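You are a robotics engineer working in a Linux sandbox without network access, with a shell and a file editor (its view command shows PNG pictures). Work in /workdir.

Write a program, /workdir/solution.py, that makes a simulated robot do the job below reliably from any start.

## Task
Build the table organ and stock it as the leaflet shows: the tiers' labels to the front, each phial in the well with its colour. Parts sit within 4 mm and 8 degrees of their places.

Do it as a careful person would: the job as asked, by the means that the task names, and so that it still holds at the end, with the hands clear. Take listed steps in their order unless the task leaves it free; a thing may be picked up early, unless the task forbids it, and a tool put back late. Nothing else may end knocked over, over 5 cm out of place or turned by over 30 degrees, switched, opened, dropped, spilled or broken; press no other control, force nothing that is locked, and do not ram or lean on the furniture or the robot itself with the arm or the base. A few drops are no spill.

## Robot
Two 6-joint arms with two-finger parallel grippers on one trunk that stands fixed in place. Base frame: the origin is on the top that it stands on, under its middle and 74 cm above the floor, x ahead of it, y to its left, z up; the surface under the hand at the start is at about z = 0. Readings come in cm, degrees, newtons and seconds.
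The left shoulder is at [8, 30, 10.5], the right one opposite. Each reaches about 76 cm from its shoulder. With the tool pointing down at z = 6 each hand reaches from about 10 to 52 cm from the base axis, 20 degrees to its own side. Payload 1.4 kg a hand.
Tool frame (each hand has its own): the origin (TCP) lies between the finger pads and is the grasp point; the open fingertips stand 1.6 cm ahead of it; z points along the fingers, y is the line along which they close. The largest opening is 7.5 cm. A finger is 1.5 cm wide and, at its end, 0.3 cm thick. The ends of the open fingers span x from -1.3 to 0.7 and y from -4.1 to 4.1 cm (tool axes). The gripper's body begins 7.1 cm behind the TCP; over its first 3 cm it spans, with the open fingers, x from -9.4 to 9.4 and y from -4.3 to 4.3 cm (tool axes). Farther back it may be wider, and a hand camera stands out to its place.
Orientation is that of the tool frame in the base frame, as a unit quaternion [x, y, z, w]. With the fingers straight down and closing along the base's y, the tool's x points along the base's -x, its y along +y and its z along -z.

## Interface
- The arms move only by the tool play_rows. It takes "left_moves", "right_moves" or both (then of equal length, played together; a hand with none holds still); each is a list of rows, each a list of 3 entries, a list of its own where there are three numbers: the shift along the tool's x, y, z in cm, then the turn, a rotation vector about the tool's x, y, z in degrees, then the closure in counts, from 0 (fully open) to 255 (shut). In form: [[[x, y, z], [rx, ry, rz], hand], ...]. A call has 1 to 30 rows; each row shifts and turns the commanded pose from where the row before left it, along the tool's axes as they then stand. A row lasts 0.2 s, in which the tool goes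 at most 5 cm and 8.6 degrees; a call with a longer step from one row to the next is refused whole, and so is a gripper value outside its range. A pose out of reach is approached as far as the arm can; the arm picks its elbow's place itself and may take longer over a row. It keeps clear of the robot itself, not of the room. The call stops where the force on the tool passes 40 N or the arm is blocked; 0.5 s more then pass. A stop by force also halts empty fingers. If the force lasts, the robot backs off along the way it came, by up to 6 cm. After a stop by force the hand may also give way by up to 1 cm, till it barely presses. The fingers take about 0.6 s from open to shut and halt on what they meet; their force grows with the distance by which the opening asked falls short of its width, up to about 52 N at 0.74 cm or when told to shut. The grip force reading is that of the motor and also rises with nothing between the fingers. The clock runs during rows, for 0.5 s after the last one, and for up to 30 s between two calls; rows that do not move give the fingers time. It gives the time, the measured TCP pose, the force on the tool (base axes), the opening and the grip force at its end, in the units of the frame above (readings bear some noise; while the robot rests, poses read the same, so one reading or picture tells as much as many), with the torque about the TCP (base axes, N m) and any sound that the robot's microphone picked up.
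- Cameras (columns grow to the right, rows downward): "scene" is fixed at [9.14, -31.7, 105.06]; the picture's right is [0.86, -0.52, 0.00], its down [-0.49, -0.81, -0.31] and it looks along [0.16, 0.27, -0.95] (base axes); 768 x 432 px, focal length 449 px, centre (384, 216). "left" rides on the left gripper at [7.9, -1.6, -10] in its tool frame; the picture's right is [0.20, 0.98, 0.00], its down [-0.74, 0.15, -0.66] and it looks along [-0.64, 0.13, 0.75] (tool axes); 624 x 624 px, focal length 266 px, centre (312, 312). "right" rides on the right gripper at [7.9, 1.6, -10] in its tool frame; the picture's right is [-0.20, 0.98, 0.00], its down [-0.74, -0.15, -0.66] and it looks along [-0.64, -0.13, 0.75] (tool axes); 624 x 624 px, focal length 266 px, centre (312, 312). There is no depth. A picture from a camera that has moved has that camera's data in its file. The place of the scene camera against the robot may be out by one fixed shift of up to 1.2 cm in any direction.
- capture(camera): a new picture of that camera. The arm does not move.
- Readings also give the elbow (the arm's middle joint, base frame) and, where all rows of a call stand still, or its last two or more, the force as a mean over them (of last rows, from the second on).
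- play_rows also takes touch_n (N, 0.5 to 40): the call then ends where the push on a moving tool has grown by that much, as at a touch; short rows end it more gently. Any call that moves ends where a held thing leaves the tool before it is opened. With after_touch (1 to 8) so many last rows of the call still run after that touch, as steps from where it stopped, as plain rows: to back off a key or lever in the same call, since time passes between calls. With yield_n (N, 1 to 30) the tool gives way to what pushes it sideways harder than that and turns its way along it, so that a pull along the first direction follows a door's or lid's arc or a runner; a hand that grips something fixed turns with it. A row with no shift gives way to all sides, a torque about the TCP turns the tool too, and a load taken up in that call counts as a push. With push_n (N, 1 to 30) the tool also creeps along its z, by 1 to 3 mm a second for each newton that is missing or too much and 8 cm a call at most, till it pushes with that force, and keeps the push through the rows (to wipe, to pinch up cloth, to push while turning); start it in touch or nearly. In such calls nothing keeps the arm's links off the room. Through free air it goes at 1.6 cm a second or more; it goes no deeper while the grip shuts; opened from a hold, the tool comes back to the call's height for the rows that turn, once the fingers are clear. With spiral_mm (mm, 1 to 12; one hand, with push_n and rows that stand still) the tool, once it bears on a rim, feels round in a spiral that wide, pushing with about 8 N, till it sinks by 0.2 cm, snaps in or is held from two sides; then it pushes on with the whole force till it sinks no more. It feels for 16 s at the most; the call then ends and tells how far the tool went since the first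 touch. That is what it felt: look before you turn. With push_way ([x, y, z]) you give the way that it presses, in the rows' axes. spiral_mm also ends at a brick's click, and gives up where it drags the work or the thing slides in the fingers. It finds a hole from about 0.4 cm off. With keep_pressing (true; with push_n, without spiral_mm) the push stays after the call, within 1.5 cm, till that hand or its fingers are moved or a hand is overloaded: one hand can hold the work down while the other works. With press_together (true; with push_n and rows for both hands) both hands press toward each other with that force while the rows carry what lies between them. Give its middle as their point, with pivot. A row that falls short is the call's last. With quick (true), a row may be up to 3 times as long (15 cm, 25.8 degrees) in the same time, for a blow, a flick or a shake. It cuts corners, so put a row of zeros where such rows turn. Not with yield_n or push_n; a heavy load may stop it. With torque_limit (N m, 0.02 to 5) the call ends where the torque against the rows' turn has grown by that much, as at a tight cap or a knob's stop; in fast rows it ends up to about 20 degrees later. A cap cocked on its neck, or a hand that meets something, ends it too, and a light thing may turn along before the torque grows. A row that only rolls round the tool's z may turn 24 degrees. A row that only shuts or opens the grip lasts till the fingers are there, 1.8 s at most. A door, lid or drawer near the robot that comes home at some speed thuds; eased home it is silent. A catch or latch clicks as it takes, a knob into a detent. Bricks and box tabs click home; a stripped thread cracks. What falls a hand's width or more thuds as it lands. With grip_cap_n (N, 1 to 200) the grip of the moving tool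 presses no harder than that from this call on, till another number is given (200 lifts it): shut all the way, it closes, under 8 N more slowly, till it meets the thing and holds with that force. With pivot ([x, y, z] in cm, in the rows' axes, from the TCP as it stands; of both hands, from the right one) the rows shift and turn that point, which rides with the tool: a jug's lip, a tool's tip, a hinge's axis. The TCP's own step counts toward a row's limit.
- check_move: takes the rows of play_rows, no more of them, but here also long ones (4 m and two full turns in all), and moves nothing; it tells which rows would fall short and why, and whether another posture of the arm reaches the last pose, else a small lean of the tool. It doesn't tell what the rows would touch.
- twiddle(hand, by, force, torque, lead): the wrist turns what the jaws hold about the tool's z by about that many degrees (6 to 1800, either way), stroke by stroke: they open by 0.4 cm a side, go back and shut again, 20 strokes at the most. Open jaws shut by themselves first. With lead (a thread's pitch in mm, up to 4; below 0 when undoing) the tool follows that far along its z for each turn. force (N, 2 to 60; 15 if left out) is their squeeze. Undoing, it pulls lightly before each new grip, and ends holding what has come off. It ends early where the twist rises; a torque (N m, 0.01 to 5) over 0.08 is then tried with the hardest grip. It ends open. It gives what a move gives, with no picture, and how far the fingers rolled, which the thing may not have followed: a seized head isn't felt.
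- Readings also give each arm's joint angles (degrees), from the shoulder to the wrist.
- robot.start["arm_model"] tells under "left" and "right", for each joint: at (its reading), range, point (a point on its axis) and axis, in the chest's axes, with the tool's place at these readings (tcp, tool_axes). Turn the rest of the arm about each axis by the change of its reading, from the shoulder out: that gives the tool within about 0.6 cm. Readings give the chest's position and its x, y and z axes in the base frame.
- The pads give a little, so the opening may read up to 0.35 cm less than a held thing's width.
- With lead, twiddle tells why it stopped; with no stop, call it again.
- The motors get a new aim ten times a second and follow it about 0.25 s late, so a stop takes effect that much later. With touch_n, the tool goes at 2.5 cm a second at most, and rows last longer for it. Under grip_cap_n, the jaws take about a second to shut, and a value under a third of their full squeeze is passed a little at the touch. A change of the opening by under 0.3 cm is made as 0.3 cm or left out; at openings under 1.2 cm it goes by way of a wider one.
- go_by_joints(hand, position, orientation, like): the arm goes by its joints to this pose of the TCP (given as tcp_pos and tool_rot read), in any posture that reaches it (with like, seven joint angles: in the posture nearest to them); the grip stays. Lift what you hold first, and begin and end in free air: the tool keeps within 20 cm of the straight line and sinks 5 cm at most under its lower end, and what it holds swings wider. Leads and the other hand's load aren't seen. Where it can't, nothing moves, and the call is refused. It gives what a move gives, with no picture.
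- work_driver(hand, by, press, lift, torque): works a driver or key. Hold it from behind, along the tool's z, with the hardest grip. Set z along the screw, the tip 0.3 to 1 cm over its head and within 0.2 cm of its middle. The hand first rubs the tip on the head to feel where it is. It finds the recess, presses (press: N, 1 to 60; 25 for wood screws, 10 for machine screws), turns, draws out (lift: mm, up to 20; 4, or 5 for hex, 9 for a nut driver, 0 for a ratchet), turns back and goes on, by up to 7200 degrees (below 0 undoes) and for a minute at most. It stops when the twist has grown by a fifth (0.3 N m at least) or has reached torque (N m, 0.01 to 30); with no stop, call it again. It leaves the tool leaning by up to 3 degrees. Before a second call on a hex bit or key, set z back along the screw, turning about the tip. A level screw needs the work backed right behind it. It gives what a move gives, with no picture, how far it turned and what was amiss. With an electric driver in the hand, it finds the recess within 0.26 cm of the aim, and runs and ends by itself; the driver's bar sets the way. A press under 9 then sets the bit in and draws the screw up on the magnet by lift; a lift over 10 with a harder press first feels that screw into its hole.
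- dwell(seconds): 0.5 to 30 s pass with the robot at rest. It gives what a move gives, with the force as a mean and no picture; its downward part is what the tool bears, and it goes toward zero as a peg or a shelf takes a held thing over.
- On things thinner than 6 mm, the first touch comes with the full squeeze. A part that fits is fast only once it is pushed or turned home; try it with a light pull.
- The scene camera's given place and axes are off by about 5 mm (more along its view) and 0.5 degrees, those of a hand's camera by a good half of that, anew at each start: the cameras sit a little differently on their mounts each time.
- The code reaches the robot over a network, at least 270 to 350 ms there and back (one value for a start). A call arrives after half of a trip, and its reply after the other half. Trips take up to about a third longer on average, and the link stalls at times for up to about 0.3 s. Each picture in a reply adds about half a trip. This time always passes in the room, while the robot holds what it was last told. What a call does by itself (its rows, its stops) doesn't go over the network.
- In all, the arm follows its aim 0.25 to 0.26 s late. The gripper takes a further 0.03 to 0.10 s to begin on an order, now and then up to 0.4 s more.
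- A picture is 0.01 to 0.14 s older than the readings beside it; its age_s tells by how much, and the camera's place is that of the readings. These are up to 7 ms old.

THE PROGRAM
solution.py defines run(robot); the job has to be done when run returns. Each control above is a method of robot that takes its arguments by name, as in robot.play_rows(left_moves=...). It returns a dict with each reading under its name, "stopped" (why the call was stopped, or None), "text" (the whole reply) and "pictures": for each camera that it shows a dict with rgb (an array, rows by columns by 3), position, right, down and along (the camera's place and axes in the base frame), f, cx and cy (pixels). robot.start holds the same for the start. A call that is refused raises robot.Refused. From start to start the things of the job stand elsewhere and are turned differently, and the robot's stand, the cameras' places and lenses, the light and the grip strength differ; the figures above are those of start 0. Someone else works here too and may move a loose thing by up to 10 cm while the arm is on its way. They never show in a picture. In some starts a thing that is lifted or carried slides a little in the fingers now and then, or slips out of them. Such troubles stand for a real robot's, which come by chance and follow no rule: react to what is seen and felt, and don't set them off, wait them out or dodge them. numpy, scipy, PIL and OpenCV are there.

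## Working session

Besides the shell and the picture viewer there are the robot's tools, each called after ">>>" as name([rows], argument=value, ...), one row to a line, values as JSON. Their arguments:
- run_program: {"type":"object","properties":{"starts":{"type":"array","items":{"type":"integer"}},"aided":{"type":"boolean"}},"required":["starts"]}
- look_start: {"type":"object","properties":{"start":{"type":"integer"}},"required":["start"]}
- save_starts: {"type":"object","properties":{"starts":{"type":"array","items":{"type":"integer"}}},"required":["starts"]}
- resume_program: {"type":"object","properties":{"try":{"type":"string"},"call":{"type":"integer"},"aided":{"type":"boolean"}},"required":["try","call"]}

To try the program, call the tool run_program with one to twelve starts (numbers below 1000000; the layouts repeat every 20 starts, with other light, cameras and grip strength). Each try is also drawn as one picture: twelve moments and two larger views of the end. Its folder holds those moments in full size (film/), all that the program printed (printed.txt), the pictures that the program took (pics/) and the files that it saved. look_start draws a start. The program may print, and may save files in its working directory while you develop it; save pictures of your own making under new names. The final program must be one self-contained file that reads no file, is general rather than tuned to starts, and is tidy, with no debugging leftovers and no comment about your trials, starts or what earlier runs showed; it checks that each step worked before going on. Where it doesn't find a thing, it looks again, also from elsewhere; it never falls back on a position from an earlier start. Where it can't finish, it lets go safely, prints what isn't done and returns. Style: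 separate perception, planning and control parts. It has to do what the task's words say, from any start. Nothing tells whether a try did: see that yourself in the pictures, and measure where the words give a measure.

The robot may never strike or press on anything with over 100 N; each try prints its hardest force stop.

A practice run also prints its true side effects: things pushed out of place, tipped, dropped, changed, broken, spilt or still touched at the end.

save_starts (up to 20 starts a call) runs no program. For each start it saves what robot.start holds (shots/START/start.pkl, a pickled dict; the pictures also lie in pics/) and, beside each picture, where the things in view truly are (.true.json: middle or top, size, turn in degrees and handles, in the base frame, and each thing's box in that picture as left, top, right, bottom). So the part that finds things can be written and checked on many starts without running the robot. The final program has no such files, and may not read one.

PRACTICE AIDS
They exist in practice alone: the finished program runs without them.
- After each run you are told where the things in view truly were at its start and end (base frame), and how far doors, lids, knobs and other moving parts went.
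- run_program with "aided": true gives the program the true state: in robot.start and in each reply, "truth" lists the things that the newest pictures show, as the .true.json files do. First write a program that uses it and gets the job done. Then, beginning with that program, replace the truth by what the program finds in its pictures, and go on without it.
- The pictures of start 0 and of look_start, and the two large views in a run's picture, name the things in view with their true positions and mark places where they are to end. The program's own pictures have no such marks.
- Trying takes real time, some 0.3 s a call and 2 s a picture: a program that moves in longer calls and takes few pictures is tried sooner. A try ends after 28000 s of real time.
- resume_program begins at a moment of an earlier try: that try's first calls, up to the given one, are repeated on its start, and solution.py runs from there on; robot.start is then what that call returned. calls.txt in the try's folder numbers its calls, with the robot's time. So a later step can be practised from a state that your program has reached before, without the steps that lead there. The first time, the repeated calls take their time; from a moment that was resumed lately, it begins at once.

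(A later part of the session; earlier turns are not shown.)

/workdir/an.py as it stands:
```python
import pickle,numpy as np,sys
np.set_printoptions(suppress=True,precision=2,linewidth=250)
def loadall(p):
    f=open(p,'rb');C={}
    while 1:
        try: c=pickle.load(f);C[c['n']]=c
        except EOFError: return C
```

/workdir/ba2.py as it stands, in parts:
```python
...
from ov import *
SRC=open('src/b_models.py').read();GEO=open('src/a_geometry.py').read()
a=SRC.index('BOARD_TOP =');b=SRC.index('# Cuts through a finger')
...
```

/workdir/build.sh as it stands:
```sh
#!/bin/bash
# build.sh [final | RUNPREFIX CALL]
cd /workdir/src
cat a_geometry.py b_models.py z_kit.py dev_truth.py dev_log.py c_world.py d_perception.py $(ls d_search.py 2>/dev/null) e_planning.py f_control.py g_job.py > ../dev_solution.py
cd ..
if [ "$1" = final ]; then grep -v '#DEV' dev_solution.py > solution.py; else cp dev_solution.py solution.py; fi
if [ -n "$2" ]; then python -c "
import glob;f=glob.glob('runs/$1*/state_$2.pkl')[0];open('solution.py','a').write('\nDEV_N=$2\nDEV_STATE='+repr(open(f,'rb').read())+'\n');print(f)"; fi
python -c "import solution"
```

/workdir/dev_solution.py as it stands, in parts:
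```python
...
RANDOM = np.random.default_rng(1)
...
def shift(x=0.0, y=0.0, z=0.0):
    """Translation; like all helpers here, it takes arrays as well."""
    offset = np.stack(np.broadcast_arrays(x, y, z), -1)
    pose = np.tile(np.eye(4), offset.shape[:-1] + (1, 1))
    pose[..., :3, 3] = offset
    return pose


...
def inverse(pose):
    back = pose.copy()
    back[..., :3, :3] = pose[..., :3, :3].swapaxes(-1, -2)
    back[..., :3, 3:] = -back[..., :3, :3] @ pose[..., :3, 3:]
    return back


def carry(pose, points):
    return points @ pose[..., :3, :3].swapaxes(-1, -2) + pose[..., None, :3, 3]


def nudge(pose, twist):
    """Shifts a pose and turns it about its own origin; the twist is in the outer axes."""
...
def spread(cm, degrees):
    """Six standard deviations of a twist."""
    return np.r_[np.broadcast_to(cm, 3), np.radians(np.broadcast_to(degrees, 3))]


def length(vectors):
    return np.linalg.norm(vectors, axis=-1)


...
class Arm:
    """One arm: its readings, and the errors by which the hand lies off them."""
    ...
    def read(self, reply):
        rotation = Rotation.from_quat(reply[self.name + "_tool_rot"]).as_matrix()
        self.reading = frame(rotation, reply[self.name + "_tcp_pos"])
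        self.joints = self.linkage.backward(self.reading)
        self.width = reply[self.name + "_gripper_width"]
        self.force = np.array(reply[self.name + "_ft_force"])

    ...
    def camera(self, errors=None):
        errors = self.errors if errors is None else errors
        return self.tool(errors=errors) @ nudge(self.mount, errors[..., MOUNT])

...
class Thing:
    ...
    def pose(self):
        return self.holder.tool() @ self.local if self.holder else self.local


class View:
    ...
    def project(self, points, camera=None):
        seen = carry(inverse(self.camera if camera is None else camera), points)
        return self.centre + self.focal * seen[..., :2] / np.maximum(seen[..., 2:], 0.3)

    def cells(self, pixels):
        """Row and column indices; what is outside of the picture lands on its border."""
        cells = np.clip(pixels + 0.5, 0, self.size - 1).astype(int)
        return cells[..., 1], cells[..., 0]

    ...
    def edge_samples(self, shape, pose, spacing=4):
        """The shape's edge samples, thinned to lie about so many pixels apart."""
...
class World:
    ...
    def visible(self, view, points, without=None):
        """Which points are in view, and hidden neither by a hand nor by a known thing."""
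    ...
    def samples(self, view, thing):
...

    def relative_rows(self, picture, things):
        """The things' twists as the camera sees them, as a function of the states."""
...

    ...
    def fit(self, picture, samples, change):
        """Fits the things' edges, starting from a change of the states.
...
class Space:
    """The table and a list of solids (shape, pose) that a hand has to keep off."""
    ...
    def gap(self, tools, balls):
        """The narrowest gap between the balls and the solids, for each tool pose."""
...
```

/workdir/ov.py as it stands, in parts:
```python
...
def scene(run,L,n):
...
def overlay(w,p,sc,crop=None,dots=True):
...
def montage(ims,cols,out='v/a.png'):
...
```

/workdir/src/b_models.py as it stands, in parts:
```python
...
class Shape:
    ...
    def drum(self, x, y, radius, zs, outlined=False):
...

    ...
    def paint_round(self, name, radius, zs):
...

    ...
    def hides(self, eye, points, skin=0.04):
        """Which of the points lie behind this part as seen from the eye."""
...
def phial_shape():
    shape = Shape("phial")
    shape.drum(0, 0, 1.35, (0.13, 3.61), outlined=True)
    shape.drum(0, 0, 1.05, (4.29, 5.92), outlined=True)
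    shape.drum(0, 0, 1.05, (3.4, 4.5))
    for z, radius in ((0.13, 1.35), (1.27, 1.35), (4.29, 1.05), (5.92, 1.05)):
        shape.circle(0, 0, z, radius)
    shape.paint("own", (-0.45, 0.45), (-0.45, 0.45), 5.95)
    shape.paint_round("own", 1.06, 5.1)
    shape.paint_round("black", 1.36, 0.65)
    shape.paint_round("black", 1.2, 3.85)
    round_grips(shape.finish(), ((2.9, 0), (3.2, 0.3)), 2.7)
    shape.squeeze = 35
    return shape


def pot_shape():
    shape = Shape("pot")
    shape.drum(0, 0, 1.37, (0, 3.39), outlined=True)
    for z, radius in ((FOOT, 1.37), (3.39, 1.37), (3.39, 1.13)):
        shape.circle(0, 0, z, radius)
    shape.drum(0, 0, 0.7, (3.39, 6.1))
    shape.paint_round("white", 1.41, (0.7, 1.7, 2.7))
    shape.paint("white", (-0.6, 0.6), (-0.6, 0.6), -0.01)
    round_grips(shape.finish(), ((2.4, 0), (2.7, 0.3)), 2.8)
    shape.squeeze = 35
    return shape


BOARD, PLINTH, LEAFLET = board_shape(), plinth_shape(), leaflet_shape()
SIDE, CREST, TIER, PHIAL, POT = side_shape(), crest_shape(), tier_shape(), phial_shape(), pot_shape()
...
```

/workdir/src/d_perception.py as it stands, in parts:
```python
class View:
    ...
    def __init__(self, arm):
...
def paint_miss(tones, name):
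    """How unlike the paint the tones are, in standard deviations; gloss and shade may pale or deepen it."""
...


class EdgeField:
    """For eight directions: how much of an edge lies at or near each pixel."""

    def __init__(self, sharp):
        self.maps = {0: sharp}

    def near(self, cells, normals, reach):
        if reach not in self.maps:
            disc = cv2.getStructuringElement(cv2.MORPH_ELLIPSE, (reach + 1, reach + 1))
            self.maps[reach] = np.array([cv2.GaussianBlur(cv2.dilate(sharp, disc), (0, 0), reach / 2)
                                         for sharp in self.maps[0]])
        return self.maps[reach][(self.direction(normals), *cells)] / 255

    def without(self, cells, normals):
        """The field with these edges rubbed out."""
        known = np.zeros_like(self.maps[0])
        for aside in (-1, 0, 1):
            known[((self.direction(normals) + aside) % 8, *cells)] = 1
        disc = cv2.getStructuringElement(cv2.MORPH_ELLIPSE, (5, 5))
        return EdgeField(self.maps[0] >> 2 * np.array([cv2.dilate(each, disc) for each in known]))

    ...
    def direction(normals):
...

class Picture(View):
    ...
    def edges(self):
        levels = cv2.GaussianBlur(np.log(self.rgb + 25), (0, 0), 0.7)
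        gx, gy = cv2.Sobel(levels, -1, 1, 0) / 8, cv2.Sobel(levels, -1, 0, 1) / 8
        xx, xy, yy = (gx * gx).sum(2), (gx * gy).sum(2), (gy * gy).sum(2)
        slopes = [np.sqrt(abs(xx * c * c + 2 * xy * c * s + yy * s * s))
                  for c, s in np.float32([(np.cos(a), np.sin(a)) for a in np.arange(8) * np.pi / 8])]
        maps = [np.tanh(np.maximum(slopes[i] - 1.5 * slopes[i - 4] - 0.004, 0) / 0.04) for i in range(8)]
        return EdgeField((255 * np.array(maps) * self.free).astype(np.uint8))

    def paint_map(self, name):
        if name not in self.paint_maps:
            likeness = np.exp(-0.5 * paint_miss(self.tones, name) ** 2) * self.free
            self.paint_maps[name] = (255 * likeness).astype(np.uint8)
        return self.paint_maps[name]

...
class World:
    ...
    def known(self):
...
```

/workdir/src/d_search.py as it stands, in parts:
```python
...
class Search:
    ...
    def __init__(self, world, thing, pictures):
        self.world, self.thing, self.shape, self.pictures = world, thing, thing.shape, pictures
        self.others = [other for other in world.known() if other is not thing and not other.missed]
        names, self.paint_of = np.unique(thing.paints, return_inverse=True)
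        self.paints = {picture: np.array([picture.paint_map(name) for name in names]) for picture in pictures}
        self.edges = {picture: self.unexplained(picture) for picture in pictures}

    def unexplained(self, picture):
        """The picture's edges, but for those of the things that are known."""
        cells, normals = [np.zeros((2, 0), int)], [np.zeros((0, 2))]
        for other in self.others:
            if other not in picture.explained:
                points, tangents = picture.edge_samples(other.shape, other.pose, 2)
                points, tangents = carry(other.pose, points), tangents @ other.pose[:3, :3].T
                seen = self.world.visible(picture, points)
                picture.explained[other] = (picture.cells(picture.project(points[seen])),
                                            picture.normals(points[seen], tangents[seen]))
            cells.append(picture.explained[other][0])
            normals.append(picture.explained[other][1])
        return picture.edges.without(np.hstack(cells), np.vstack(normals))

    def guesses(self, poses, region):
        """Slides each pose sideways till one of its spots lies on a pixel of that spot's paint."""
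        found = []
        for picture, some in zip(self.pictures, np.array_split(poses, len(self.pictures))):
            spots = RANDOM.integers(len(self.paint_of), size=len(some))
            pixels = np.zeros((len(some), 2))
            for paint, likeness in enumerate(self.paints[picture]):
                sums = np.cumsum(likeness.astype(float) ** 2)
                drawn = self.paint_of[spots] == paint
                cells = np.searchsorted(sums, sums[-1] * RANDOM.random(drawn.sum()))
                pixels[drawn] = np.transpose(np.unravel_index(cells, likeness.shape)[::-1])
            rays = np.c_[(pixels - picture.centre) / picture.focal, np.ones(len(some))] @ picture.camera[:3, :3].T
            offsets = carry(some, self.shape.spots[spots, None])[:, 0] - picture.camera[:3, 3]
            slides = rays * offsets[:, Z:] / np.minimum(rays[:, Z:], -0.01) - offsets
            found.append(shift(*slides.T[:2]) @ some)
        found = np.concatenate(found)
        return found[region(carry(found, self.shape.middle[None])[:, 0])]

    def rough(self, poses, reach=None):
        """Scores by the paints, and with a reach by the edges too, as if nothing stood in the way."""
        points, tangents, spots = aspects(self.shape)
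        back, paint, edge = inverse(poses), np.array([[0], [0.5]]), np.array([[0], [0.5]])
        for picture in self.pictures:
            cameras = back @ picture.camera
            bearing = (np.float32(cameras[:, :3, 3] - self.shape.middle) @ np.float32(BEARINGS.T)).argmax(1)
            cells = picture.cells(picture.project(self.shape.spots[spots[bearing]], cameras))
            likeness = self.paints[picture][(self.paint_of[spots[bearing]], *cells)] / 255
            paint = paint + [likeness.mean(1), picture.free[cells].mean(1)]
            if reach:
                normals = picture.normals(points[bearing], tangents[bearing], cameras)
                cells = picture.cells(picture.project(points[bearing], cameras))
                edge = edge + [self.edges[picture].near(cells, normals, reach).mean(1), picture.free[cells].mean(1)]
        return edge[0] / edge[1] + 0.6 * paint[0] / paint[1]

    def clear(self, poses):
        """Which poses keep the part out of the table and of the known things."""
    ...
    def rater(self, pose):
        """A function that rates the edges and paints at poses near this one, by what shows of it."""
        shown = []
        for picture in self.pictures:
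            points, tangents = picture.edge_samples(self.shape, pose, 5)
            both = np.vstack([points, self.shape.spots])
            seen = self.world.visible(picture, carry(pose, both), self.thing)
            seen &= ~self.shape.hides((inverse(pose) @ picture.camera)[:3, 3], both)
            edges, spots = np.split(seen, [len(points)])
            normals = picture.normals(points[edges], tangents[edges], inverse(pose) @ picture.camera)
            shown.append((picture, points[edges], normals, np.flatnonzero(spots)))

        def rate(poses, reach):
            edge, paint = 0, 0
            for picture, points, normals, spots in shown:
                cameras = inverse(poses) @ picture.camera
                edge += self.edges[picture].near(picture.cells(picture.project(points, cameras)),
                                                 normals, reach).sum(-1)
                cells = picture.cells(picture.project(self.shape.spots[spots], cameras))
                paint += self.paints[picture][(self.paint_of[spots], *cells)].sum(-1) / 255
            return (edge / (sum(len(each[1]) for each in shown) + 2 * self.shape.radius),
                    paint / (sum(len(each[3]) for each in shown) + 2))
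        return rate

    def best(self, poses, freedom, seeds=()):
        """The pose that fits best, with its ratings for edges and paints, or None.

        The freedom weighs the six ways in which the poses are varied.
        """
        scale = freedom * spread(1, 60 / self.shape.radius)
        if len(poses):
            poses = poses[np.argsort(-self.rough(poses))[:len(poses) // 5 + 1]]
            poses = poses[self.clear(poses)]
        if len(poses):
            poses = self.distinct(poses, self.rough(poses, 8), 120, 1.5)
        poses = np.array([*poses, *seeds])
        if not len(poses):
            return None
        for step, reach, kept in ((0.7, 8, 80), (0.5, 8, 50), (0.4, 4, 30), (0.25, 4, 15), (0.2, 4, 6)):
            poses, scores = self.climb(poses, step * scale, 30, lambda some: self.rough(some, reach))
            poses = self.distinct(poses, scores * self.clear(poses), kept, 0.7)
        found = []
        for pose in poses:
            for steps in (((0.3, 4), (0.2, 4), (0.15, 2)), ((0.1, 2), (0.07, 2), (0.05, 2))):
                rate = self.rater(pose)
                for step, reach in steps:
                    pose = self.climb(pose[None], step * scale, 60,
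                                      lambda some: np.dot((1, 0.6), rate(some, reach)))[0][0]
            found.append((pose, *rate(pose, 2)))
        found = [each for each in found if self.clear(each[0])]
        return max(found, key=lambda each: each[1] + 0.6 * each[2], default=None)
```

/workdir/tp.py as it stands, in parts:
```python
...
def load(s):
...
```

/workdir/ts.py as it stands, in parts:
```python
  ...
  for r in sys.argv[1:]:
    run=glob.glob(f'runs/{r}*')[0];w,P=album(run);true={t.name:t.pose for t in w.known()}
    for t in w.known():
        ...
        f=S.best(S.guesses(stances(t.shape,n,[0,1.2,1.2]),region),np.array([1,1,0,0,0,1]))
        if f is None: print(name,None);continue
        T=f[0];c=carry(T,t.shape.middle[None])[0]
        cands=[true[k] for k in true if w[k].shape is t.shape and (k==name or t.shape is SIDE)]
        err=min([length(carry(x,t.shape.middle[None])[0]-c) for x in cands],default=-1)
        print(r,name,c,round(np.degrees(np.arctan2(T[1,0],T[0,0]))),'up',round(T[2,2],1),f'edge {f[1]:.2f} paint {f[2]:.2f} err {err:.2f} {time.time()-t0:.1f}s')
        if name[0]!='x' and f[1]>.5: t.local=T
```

```bash
cd /workdir; python - <<'E'
p='src/d_perception.py';s=open(p).read()
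s=s.replace('''    def __init__(self, sharp):
        self.maps = {0: sharp}
''','''    def __init__(self, sharp, free):
        self.maps, self.free = {0: sharp * free}, free
''')
s=s.replace('''                                         for sharp in self.maps[0]])
''','''                                         for sharp in self.maps[0]]) * self.free
''')
s=s.replace("np.array([cv2.dilate(each, disc) for each in known]))","np.array([cv2.dilate(each, disc) for each in known]), self.free)")
s=s.replace("EdgeField((255 * np.array(maps) * self.free).astype(np.uint8))","EdgeField((255 * np.array(maps)).astype(np.uint8), self.free)")
open(p,'w').write(s)
E
./build.sh; python ts.py 012_start28 012_start25
```

```text
012_start28 leaflet [ 64.34 -10.52   9.94] 3 up 0.9 edge 0.84 paint 0.84 err -1.00 4.5s
012_start28 head [ 34.53 -29.54   2.05] 90 up 1.0 edge 0.92 paint 0.80 err 0.07 2.9s
012_start28 heart [ 38.06 -47.88   2.05] 96 up 1.0 edge 0.86 paint 0.71 err 0.06 2.7s
012_start28 base [ 34.48 -37.32   2.05] 89 up 1.0 edge 0.89 paint 0.76 err 0.02 1.2s
012_start28 blue [37.01 29.1   4.22] 161 up 1.0 edge 0.82 paint 0.52 err 0.10 1.2s
012_start28 green [31.2  27.91  4.22] 114 up 1.0 edge 0.83 paint 0.43 err 0.06 1.0s
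012_start28 red [25.02 15.96  4.22] 116 up 1.0 edge 0.85 paint 0.50 err 0.05 1.1s
012_start28 purple [24.98 27.91  4.22] -109 up 1.0 edge 0.85 paint 0.44 err 0.06 1.2s
012_start28 pink [31.2  15.95  4.22] -96 up 1.0 edge 0.87 paint 0.33 err 6.19 0.9s
012_start28 yellow [37.4  21.95  4.22] -8 up 1.0 edge 0.80 paint 0.47 err 0.04 0.6s
012_start28 white [31.21 21.93  4.22] 31 up 1.0 edge 0.85 paint 0.30 err 5.92 1.0s
012_start28 orange [25.05 21.92  4.22] 103 up 1.0 edge 0.81 paint 0.46 err 0.06 0.8s
012_start28 brown [ 38.45 -33.17   4.22] -27 up 1.0 edge 0.22 paint 0.33 err 55.63 0.5s
012_start28 pot [ 50.54 -14.2    4.25] -130 up 1.0 edge 0.47 paint 0.73 err 33.84 0.9s
012_start28 right side [34.47  9.99  8.69] 0 up 1.0 edge 0.75 paint 0.74 err 0.03 3.3s
012_start28 left side [34.48  5.45  8.69] 0 up 1.0 edge 0.73 paint 0.72 err 0.06 2.6s
crest None
012_start28 xside [29.64  3.59  8.69] 179 up 1.0 edge 0.30 paint 0.66 err 5.22 2.4s
xcrest None
012_start28 xpot [ 50.46 -14.04   4.25] -168 up 1.0 edge 0.43 paint 0.72 err -1.00 0.8s
xbrown None
012_start28 xwhite [67.83 11.65  1.35] -61 up 0.0 edge 0.34 paint 0.01 err -1.00 1.1s
xbase None
012_start25 leaflet [ 59.79 -15.95   9.94] 2 up 0.9 edge 0.83 paint 0.82 err -1.00 4.1s
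012_start25 head [ 29.52 -34.55   2.05] 90 up 1.0 edge 0.94 paint 0.63 err 0.04 2.7s
012_start25 heart [ 33.8  -50.31   2.05] -77 up 1.0 edge 0.87 paint 0.75 err 0.01 2.6s
012_start25 base [ 29.5  -42.29   2.05] -90 up 1.0 edge 0.87 paint 0.71 err 0.01 1.4s
012_start25 blue [32.39 22.99  4.22] -7 up 1.0 edge 0.88 paint 0.48 err 0.01 1.2s
012_start25 green [27.45 22.74  4.22] -62 up 1.0 edge 0.86 paint 0.46 err 0.07 0.9s
012_start25 red [19.98 11.    4.22] 105 up 1.0 edge 0.81 paint 0.54 err 0.03 1.1s
012_start25 purple [26.2  11.01  4.22] 5 up 1.0 edge 0.90 paint 0.32 err 13.50 1.2s
012_start25 pink [32.39 11.01  4.22] 133 up 1.0 edge 0.87 paint 0.48 err 0.02 0.7s
012_start25 yellow [32.44 17.03  4.22] 114 up 1.0 edge 0.85 paint 0.46 err 0.05 0.7s
012_start25 white [42.15 19.12  4.22] -71 up 1.0 edge 0.45 paint 0.34 err 17.89 1.0s
012_start25 orange [26.24 16.99  4.22] 127 up 1.0 edge 0.86 paint 0.47 err 6.24 1.2s
012_start25 brown [ 43.79 -29.5    2.55] -180 up 0.0 edge 0.29 paint 0.34 err 49.74 0.5s
012_start25 pot [ 46.25 -19.07   4.25] 147 up 1.0 edge 0.46 paint 0.72 err 38.46 0.9s
012_start25 right side [29.46  4.99  8.69] 0 up 1.0 edge 0.78 paint 0.77 err 0.05 2.8s
012_start25 left side [29.5   0.5   8.69] 0 up 1.0 edge 0.77 paint 0.77 err 0.01 2.6s
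crest None
012_start25 xside [28.92  6.67  8.69] 179 up 1.0 edge 0.31 paint 0.77 err 1.78 2.3s
xcrest None
012_start25 xpot [ 46.29 -19.01   4.25] -26 up 1.0 edge 0.47 paint 0.71 err -1.00 0.9s
xbrown None
012_start25 xwhite [42.21 19.12  4.22] -179 up 1.0 edge 0.44 paint 0.36 err -1.00 1.0s
xbase None
```

```bash
cd /workdir; cat > /tmp/m3.py <<'E'
import sys;sys.path.insert(0,'/workdir')
from ov import *
ims=[]
for run,ns in (('011_start0',(17,20,23)),('012_start25',(17,20,23)),('012_start28',(17,20,23)),('012_start37',(17,20,23)),('012_start21',(17,20,23))):
    run='runs/'+run;L=loadall(run+'/looks.pkl')
    if '011' in run: ns=list(ns)+[n for n in L if n>525]
    for n in ns:
        w,a,p=scene(run,L,n);t=w['pot']
        if t.local is None: continue
        c=p.project(carry(t.pose,t.shape.middle[None]))[0];r=4.5*266/length(p.camera[:3,3]-t.pose[:3,3])
        if not p.free[p.cells(c)]: continue
        u=623-c;crop=np.array([u[0]-r,u[1]-r,u[0]+r,u[1]+r]);sc=110/r
        if crop.min()<0: continue
        ims+=[overlay(w,p,sc,crop,False)]
montage(ims,8)
E
python /tmp/m3.py
```

```text
Traceback (most recent call last):
  File "/tmp/m3.py", line 14, in <module>
    ims+=[overlay(w,p,sc,crop,False)]
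          ~~~~~~~^^^^^^^^^^^^^^^^^^^
  File "/workdir/ov.py", line 24, in overlay
    if crop: x0,y0,x1,y1=(int(c*sc) for c in crop);im=im[y0:y1,x0:x1]
       ^^^^
ValueError: The truth value of an array with more than one element is ambiguous. Use a.any() or a.all()
```

View /workdir/v/a.png

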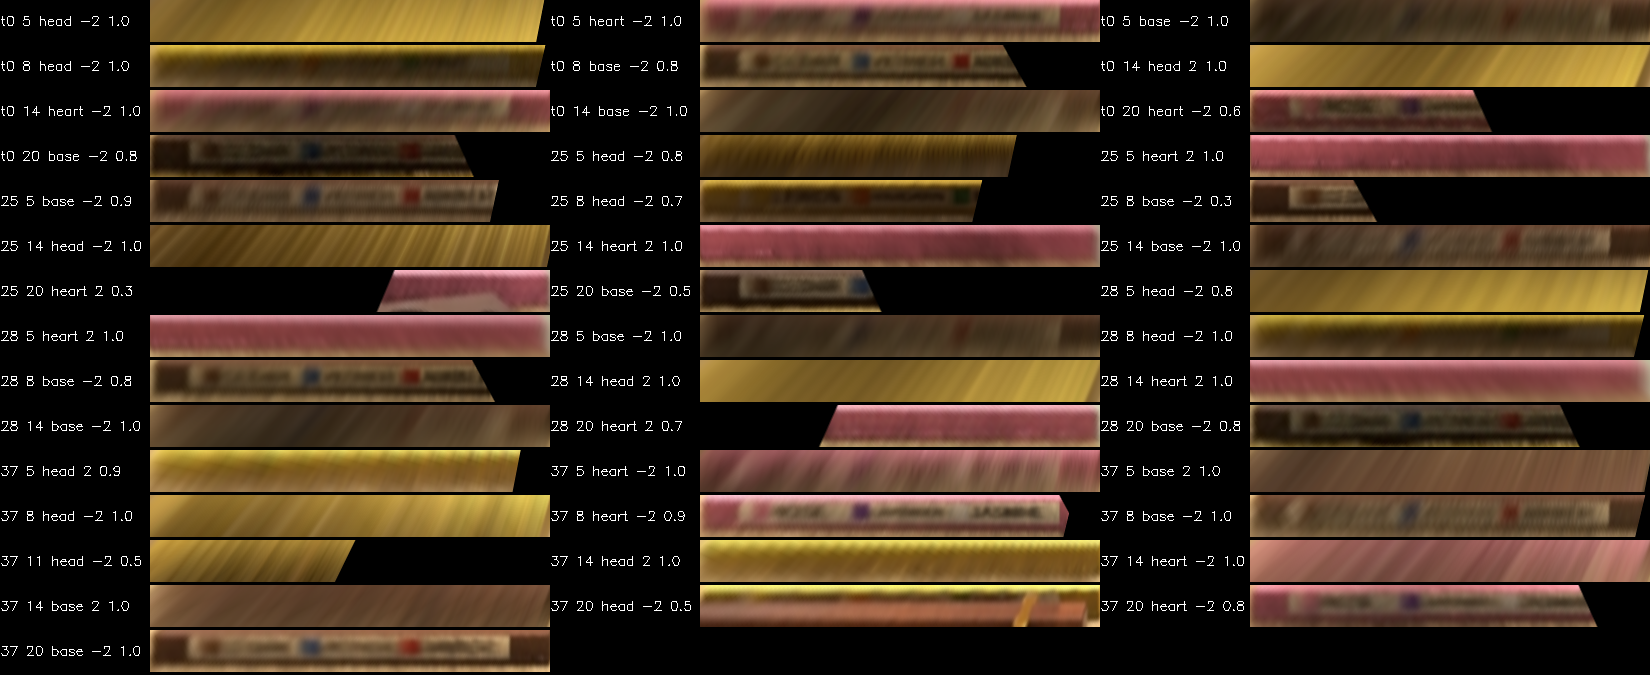

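```bash
cd /workdir; sed -i 's/overlay(w,p,sc,crop,False)/overlay(w,p,sc,list(crop),False)/' /tmp/m3.py; python /tmp/m3.py
```

```text
(no output)
```

View /workdir/v/a.png

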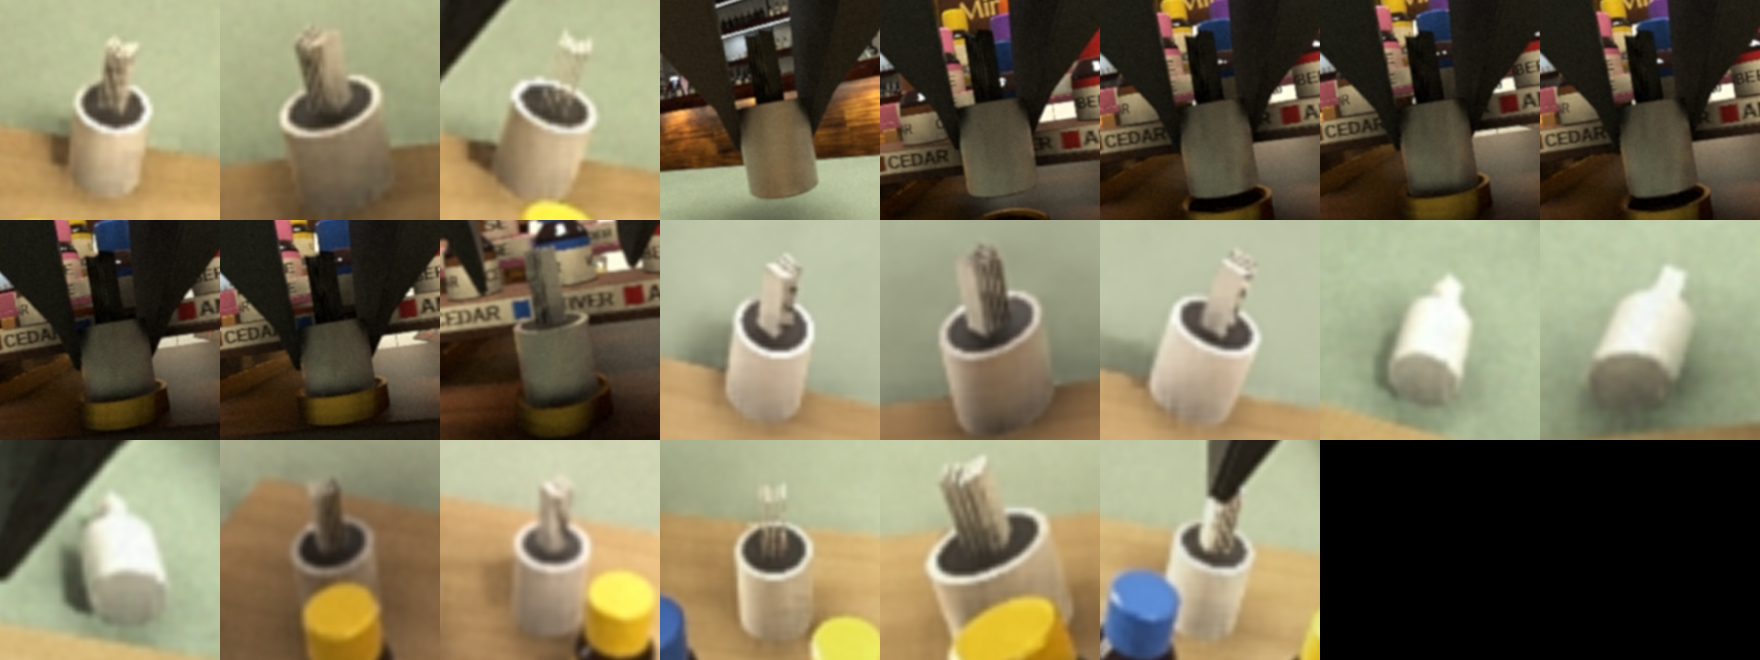

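```bash
cd /workdir; python - <<'E'
p='src/b_models.py';s=open(p).read()
s=s.replace('''    shape.paint("own", (-0.45, 0.45), (-0.45, 0.45), 5.95)
    shape.paint_round("own", 1.06, 5.1)
    shape.paint_round("black", 1.36, 0.65)
    shape.paint_round("black", 1.2, 3.85)
''','''    shape.paint("own", (-0.45, 0, 0.45), (-0.45, 0, 0.45), 5.95)
    shape.paint_round("own", 1.06, 5.1)
    shape.paint_round("black", 1.36, 0.65)
''')
s=s.replace('''    shape.drum(0, 0, 0.7, (3.39, 6.1))
    shape.paint_round("white", 1.41, (0.7, 1.7, 2.7))
''','''    shape.drum(0, 0, 0.6, (3.39, 6.1))
    shape.paint_round("white", 1.41, (0.9, 2.5))
    shape.paint_round("black", 0.88, 3.4)
    shape.paint("white", (-0.2, 0.2), (-0.2, 0.2), 6.1)
''')
open(p,'w').write(s)
p='src/d_perception.py';s=open(p).read()
s=s.replace('''    def without(self, cells, normals):
        """The field with these edges rubbed out."""''','''    def without(self, cells, normals, free):
        """The field with these edges rubbed out."""''').replace("for each in known]), self.free)","for each in known]), free)")
s=s.replace('''    def near(self, cells, normals, reach):
''','''    def blurred(self, reach):
''').replace('''        return self.maps[reach][(self.direction(normals), *cells)] / 255
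''','''        return self.maps[reach]

    def near(self, cells, normals, reach):
        return self.blurred(reach)[(self.direction(normals), *cells)] / 255
''')
s=s.replace("np.exp(-0.5 * paint_miss(self.tones, name) ** 2) * self.free","np.exp(-0.5 * paint_miss(self.tones, name) ** 2)")
open(p,'w').write(s)
p='src/d_search.py';s=open(p).read()
s=s.replace('''        self.paints = {picture: np.array([picture.paint_map(name) for name in names]) for picture in pictures}
        self.edges = {picture: self.unexplained(picture) for picture in pictures}
''','''        self.edges = {picture: self.unexplained(picture) for picture in pictures}
        self.paints = {picture: np.array([picture.paint_map(name) for name in names]) * self.edges[picture].free
                       for picture in pictures}
''')
s=s.replace('''        """The picture's edges, but for those of the things that are known."""
        cells, normals = [np.zeros((2, 0), int)], [np.zeros((0, 2))]
        for other in self.others:
''','''        """The picture's edges, but for those of the known things and the leaflet's print."""
        cells, normals = [np.zeros((2, 0), int)], [np.zeros((0, 2))]
        free = picture.free.astype(np.uint8)
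        for other in self.others:
            if other.shape is LEAFLET:
                sheet = carry(other.pose, LEAFLET.points)
                sheet = picture.project(sheet[carry(inverse(picture.camera), sheet)[:, Z] > 2])
                if len(sheet):
                    cv2.fillConvexPoly(free, cv2.convexHull(sheet.astype(np.int32)), 0)
''').replace("np.vstack(normals))","np.vstack(normals), free > 0)")
s=s.replace('''            for paint, likeness in enumerate(self.paints[picture]):
                sums = np.cumsum(likeness.astype(float) ** 2)
''','''            busy = self.edges[picture].blurred(8).max(0) / 255
            for paint, likeness in enumerate(self.paints[picture]):
                sums = np.cumsum((likeness * busy) ** 2)
''')
s=s.replace("picture.free[cells].mean(1)","free[cells].mean(1)").replace('''            cameras = back @ picture.camera
''','''            cameras, free = back @ picture.camera, self.edges[picture].free
''')
s=s.replace('''            seen &= ~self.shape.hides(''','''            seen &= self.edges[picture].free[picture.cells(picture.project(carry(pose, both)))]
            seen &= ~self.shape.hides(''')
s=s.replace('''        if len(poses):
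            poses = poses[np.argsort(-self.rough(poses))[:len(poses) // 5 + 1]]
            poses = poses[self.clear(poses)]
        if len(poses):
''','''        if len(poses):
            poses = poses[self.clear(poses)]
        if len(poses):
            poses = poses[np.argsort(-self.rough(poses))[:8000]]
''')
open(p,'w').write(s)
p='ts.py';s=open(p).read()
s=s.replace("if w[k].shape is t.shape and (k==name or t.shape is SIDE)","if w[k].shape is t.shape and (k==name or t.shape in(SIDE,PHIAL))")
s=s.replace("if f is None: print(name,None);continue","if f is None: print(name,None,end=' | ');continue")
a=s.index("        print(r,name,c");b=s.index("        if name[0]!='x' and")
s=s[:a]+"        print(f'{name} {f[1]*100:.0f}/{f[2]*100:.0f}'+(f' ERR{c}' if err>.3 or err<0 else '')+(' lying' if T[2,2]<.5 else ''),end=' | ')\n"+s[b:]+"    print(f'{time.time()-t00:.0f}s\\n')\n"
s=s.replace("    run=glob.glob(f'runs/{r}*')[0];","    t00=time.time();run=glob.glob(f'runs/{r}*')[0];")
open(p,'w').write(s)
E
./build.sh; python ts.py 012_start28 012_start25 012_start37 012_start21 011
```

```text
leaflet 84/83 ERR[ 64.45 -10.47   9.94] | head 92/80 | heart 86/71 | base 89/77 | blue 82/55 | green 82/40 | red 86/50 | purple 86/42 | pink 79/50 | yellow 81/50 | white 86/63 | orange 86/52 | brown 82/18 | pot 34/87 ERR[ 70.35 -48.79   2.6 ] lying | right side 74/74 | left side 70/70 | crest 70/53 | xside 30/67 ERR[29.66  3.54  8.69] | xcrest 56/4 ERR[70.19 24.44  3.42] | xpot 67/59 ERR[53.03 19.1   1.4 ] lying | xbrown 40/20 ERR[69.63 58.98  2.55] lying | xwhite 37/70 ERR[ 72.03 -52.56   1.35] lying | xbase 62/5 ERR[71.52 20.4   2.05] | 49s

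leaflet 82/82 ERR[ 59.8  -16.02   9.94] | head 94/64 | heart 87/75 | base 88/71 | blue 87/43 | green 87/37 | red 82/51 | purple 91/15 | pink 87/50 | yellow 85/44 | white 86/15 | orange 45/38 ERR[22.21  2.76  2.55] lying | brown 45/20 ERR[68.26 55.67  2.55] lying | pot 79/62 | right side 76/76 | left side 77/75 | crest 68/68 | xside 49/34 ERR[66.35 23.42  8.69] | xcrest 57/30 ERR[69.57 56.55  3.42] | xpot 43/66 ERR[ 65.35 -47.4    2.6 ] lying | xbrown 48/15 ERR[66.12 46.9   2.55] lying | xwhite 43/56 ERR[24.97 65.8   2.55] lying | xbase 66/17 ERR[66.63 23.72  2.05] | 45s

leaflet 86/82 ERR[64.82  0.43  9.94] | head 95/56 | heart 88/72 | base 90/79 | blue 75/46 | green 82/48 | red 87/40 | purple 85/42 | pink 75/37 | yellow 81/35 | white 85/60 | orange 84/35 | brown 78/47 | pot 75/47 | right side 75/76 | left side 75/75 | crest 78/67 | xside 31/74 ERR[34.62 22.26  8.69] | xcrest 50/12 ERR[ 72.62 -31.38   3.42] | xpot 31/85 ERR[ 67.77 -59.5    2.6 ] lying | xbrown 51/9 ERR[ 72.5  -26.32   1.35] lying | xwhite 39/64 ERR[ 71.63 -62.44   4.22] | xbase 61/15 ERR[73.32 29.48  0.85] | 47s

leaflet 83/78 ERR[65.63 -4.04  9.94] | head 92/80 | heart 85/75 | base 86/83 | blue 78/41 | green 86/33 | red 87/43 | purple 84/36 | pink 77/39 | yellow 87/14 | white 80/26 | orange 82/33 | brown 78/12 | pot 75/48 | right side 72/74 ERR[34.41  5.48  8.69] | left side 74/67 | crest 71/71 | xside 26/72 ERR[40.54  4.58  8.69] | xcrest 46/32 ERR[71.45 57.3   3.42] | xpot 35/70 ERR[30.48 63.68  2.6 ] lying | xbrown 48/23 ERR[72.41 57.06  4.22] | xwhite 43/55 ERR[29.01 66.92  2.55] lying | xbase 65/5 ERR[73.7  26.2   0.85] | 48s

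leaflet 88/78 ERR[ 65.69 -20.99   9.94] | head 92/78 | heart 88/73 | base 88/80 | blue 81/53 | green 82/36 | red 89/52 | purple 85/37 | pink 79/49 | yellow 83/37 | white 88/58 | orange 85/53 | brown 87/12 | pot 78/39 | right side 78/72 | left side 74/69 | crest 72/49 | xside 27/67 ERR[30.77  3.31  8.69] | xcrest 59/4 ERR[70.15 15.81  3.42] | xpot 30/74 ERR[ 69.81 -54.37   2.6 ] lying | xbrown 43/13 ERR[73.88 64.16  3.02] | xwhite 35/42 ERR[ 72.22 -62.29   4.22] | xbase 62/7 ERR[74.2  16.48  0.85] | 48s
```

```bash
cd /workdir; cat > pq.py <<'E'
from ov import *
import collections
def measures(w,p,t):
    P,D=w.samples(p,t);full=p.edge_samples(t.shape,t.pose)[0];eye=(inverse(t.pose)@p.camera)[:3,3];full=(~t.shape.hides(eye,full)).sum()
    if len(P)<12: return None
    ch,cov,q=w.fit(p,{t:(P,D)},np.zeros(len(w.cov)));T=nudge(t.pose,w.relative_rows(p,[t])@ch)
    cam=inverse(T)@p.camera;c=p.cells(p.project(P,cam));nr=p.normals(P,D,cam)
    e2,e4=p.edges.near(c,nr,2).mean(),p.edges.near(c,nr,4).mean()
    S=carry(T,t.shape.spots);v=w.visible(p,S);tn=p.tones[p.cells(p.project(S))]
    pa=[np.exp(-.5*paint_miss(x,k)**2) for x,k,vv in zip(tn,t.paints,v) if vv]
    return q[t],e2,e4,np.mean(pa) if pa else -1,len(P),len(P)/max(full,1),length(eye-t.shape.middle)
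R=[]
for run in ('011_start0','012_start25','012_start28','012_start37'):
    run='runs/'+run;L=loadall(run+'/looks.pkl')
    for n in list(L)[3:12]+list(L)[12::4]:
        w,a,p=scene(run,L,n);w.cov*=.01;a.camera=lambda errors=None,a=a,c=Arm.camera:c(a,errors)
        for t in w.known(): w.cov[t.slots,t.slots]=np.diag(spread((.1,.1,.03),(.2,.2,.6))**2)
        for t in w.known():
            if t.name=='board': continue
            m=measures(w,p,t)
            if m: R.append((t.shape.name,'held' if t.name in L[n]['held'] else 'real',run[-2:],n,t.name,*m))
            if m and t.name not in L[n]['held'] and t.pose[2,3]<1.5 and t.name!='plinth':
                T=t.local;sp=Space([(o.shape,o.pose) for o in w.known()])
                for k in range(30):
                    d=RANDOM.uniform(1.5,10);an=RANDOM.uniform(0,7);t.local=shift(d*np.cos(an),d*np.sin(an))@T
                    if sp.gap(t.local,np.c_[t.shape.core,np.zeros(30)])>0:
                        m=measures(w,p,t)
                        if m: R.append((t.shape.name,'fake',run[-2:],n,t.name,*m))
                        break
                t.local=T
pickle.dump(R,open('/tmp/pq.pkl','wb'))
E
time python pq.py; cat > pq2.py <<'E'
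import pickle,numpy as np
np.set_printoptions(suppress=True,precision=2,linewidth=250)
R=pickle.load(open('/tmp/pq.pkl','rb'))
for k in sorted({r[:2] for r in R}):
    v=np.array([r[5:] for r in R if r[:2]==k]);v=v[(v[:,4]>=25)&(v[:,5]>.4)&(v[:,3]>=0)] if k[1]!='held' else v
    if not len(v): continue
    pc=[0,3,50] if k[1]!='fake' else [50,97,100]
    print(k,len(v),*[f'{n}{np.percentile(x,pc)}' for n,x in zip(('q','e2','e4','pa','e2+.4p'),list(v.T[:4])+[v[:,1]+.4*v[:,3]])])
E
python pq2.py
```

```text
('crest', 'fake') 9 q[0.43 0.53 0.54] e2[0.55 0.6  0.61] e4[0.61 0.76 0.77] pa[0.13 0.42 0.45] e2+.4p[0.59 0.74 0.74]
('crest', 'held') 8 q[0.39 0.41 0.68] e2[0.23 0.3  0.79] e4[0.35 0.42 0.87] pa[0.25 0.27 0.54] e2+.4p[0.37 0.45 0.96]
('crest', 'real') 20 q[0.66 0.68 0.73] e2[0.86 0.87 0.91] e4[0.91 0.92 0.94] pa[0.32 0.36 0.54] e2+.4p[1.06 1.06 1.13]
('phial', 'fake') 190 q[0.24 0.49 0.55] e2[0.24 0.58 0.68] e4[0.35 0.76 0.83] pa[0.02 0.34 0.6 ] e2+.4p[0.27 0.63 0.88]
('phial', 'held') 20 q[0.7  0.71 0.75] e2[0.84 0.84 0.92] e4[0.88 0.89 0.93] pa[0.   0.   0.24] e2+.4p[0.85 0.89 1.  ]
('phial', 'real') 259 q[0.6  0.66 0.74] e2[0.69 0.78 0.89] e4[0.79 0.85 0.92] pa[0.04 0.24 0.53] e2+.4p[0.86 0.92 1.1 ]
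('plinth', 'real') 20 q[0.59 0.59 0.7 ] e2[0.76 0.8  0.91] e4[0.88 0.89 0.94] pa[0.43 0.47 0.75] e2+.4p[0.93 0.98 1.21]
('pot', 'fake') 46 q[0.19 0.41 0.45] e2[0.2  0.49 0.55] e4[0.29 0.57 0.59] pa[0.21 0.62 0.88] e2+.4p[0.31 0.6  0.62]
('pot', 'held') 2 q[0.76 0.76 0.77] e2[0.84 0.84 0.87] e4[0.89 0.89 0.89] pa[0.25 0.25 0.27] e2+.4p[0.95 0.95 0.97]
('pot', 'real') 58 q[0.58 0.59 0.66] e2[0.64 0.66 0.79] e4[0.71 0.74 0.82] pa[0.25 0.27 0.53] e2+.4p[0.83 0.88 1.01]
('side', 'fake') 39 q[0.34 0.47 0.51] e2[0.37 0.56 0.62] e4[0.5  0.68 0.7 ] pa[0.41 0.69 0.77] e2+.4p[0.52 0.79 0.83]
('side', 'held') 13 q[0.7  0.7  0.72] e2[0.88 0.88 0.89] e4[0.9  0.9  0.91] pa[0.62 0.65 0.82] e2+.4p[1.15 1.15 1.21]
('side', 'real') 64 q[0.64 0.66 0.72] e2[0.79 0.83 0.88] e4[0.85 0.87 0.91] pa[0.35 0.39 0.62] e2+.4p[0.98 1.01 1.13]
('tier', 'fake') 19 q[0.24 0.43 0.46] e2[0.31 0.57 0.58] e4[0.38 0.65 0.69] pa[0.06 0.82 0.83] e2+.4p[0.39 0.7  0.73]
('tier', 'held') 10 q[0.72 0.72 0.76] e2[0.91 0.91 0.95] e4[0.92 0.92 0.94] pa[0.47 0.48 0.62] e2+.4p[1.12 1.14 1.2 ]
('tier', 'real') 104 q[0.68 0.69 0.75] e2[0.85 0.87 0.95] e4[0.89 0.9  0.95] pa[0.22 0.4  0.7 ] e2+.4p[0.95 1.08 1.22]
real	0m28.560s
user	0m53.708s
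sys	0m1.442s
```

```bash
cd /workdir; cat > lb.py <<'E'
from ov import *
def ripple(w,p,t,face):
    ys=np.arange(-7.5,7.6,.25)
    low,line,high=(carry(t.pose,np.c_[0*ys+face*2.33,ys,0*ys+z]) for z in(.35,.85,1.35))
    n=p.normals(line,t.pose[:3,1]);h=abs(((p.project(high)-p.project(low))*n).sum(1))
    seen=w.visible(p,low)&w.visible(p,high)&(h>2)
    if seen.mean()<.5: return None
    tn=p.tones[p.cells(p.project(line[seen]))]
    d=length(tn[3:]-tn[:-3])
    return np.percentile(d,[50,70]),np.median(h[seen]),seen.mean()
R=[]
for run in ('011_start0','012_start25','012_start28','012_start37'):
    run='runs/'+run;L=loadall(run+'/looks.pkl')
    for n in list(L)[:12]+list(L)[12::3]:
        w,a,p=scene(run,L,n)
        for k in ('head','heart','base'):
            for f in(-1,1):
                r=w[k].local is not None and ripple(w,p,w[k],f)
                if r: R.append((f,k,run[-2:],n,*r))
for f in(-1,1):
  for lo,hi in((2,3),(3,4),(4,6),(6,99)):
    v=np.array([r[4] for r in R if r[0]==f and lo<r[5]<=hi])
    if len(v): print(f,lo,hi,len(v),np.percentile(v[:,0],[0,10,50,90,100]),np.percentile(v[:,1],[0,10,50,90,100]))
print(sorted([r for r in R if r[0]<0 and r[5]>3],key=lambda r:r[4][0])[:4]);print(sorted([r for r in R if r[0]>0 and r[5]>3],key=lambda r:-r[4][0])[:4])
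C=loadall('runs/012_start28/calls.pkl');r=C[37]['reply'];print({k:v for k,v in r.items() if k in('right_gripper_width','right_tcp_pos','right_grip_force')},[k for k in r]);print(r['text'][:600])
E
python lb.py
```

```text
-1 2 3 4 [0.08 0.08 0.09 0.1  0.1 ] [0.11 0.11 0.13 0.15 0.15]
-1 3 4 3 [0.07 0.07 0.08 0.09 0.09] [0.11 0.11 0.12 0.16 0.17]
-1 4 6 5 [0.07 0.08 0.11 0.15 0.18] [0.13 0.13 0.17 0.24 0.28]
-1 6 99 102 [0.08 0.11 0.16 0.26 0.45] [0.15 0.21 0.31 0.47 0.61]
1 2 3 1 [0.08 0.08 0.08 0.08 0.08] [0.1 0.1 0.1 0.1 0.1]
1 3 4 1 [0.05 0.05 0.05 0.05 0.05] [0.07 0.07 0.07 0.07 0.07]
1 4 6 7 [0.03 0.03 0.04 0.04 0.04] [0.04 0.04 0.05 0.06 0.06]
1 6 99 5 [0.03 0.03 0.03 0.03 0.03] [0.03 0.04 0.04 0.04 0.04]
[(-1, 'heart', 't0', 5, array([0.07, 0.13]), np.float64(4.392294444102168), np.float64(1.0)), (-1, 'head', '28', 8, array([0.07, 0.12]), np.float64(3.989005936730853), np.float64(1.0)), (-1, 'base', '28', 8, array([0.08, 0.16]), np.float64(6.5166609172805785), np.float64(0.9016393442622951)), (-1, 'head', '25', 8, array([0.08, 0.16]), np.float64(6.206571841194817), np.float64(0.7377049180327869))]
[(1, 'head', '37', 14, array([0.05, 0.07]), np.float64(3.3464658764844546), np.float64(1.0)), (1, 'heart', '25', 14, array([0.04, 0.06]), np.float64(5.077527573843714), np.float64(1.0)), (1, 'heart', '28', 20, array([0.04, 0.05]), np.float64(5.544863078597547), np.float64(0.7049180327868853)), (1, 'heart', '25', 126, array([0.04, 0.05]), np.float64(5.7786089302031405), np.float64(0.8032786885245902))]
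{'right_tcp_pos': [38.99, -14.94, 14.81], 'right_gripper_width': 0.0, 'right_grip_force': 37.7} ['stopped', 'text', 't', 'left_tcp_pos', 'left_tool_rot', 'left_ft_force', 'left_torque', 'left_gripper_width', 'left_grip_force', 'left_joint angles', 'left_elbow', 'right_tcp_pos', 'right_tool_rot', 'right_ft_force', 'right_torque', 'right_gripper_width', 'right_grip_force', 'right_joint angles', 'right_elbow', "right joints allow a turn about the tool's z of", 'chest position', 'chest axes', 'stopped in row 11 (right hand)', 'truth']
t: 54.0
left_tcp_pos: [25.27, 33.44, 21.58]
left_tool_rot: [0.036, 0.989, 0.016, 0.141]
left_ft_force: [0.6, 0.1, 0.2]
left_torque: [0.0, 0.0, 0.04]
left_gripper_width: 7.5
left_grip_force: 0.0
left_joint angles: [-8.3, -17.8, 0.0, 97.7, 83.9, 88.9, -12.3]
left_elbow: [-0.01, 29.1, 35.6]
right_tcp_pos: [38.99, -14.94, 14.81]
right_tool_rot: [-0.013, 0.919, 0.023, 0.394]
right_ft_force: [1.5, 0.8, 0.6]
right_torque: [-0.02, 0.01, -0.02]
right_gripper_width: 0.0
right_grip_force: 37.7
right_joint angles: [30.7, -9.5, 0.0, 117.1, 29.1, 108.9, 21.6]
right_elbow: [3.99, -31.21, 36.5]
right joints a
```

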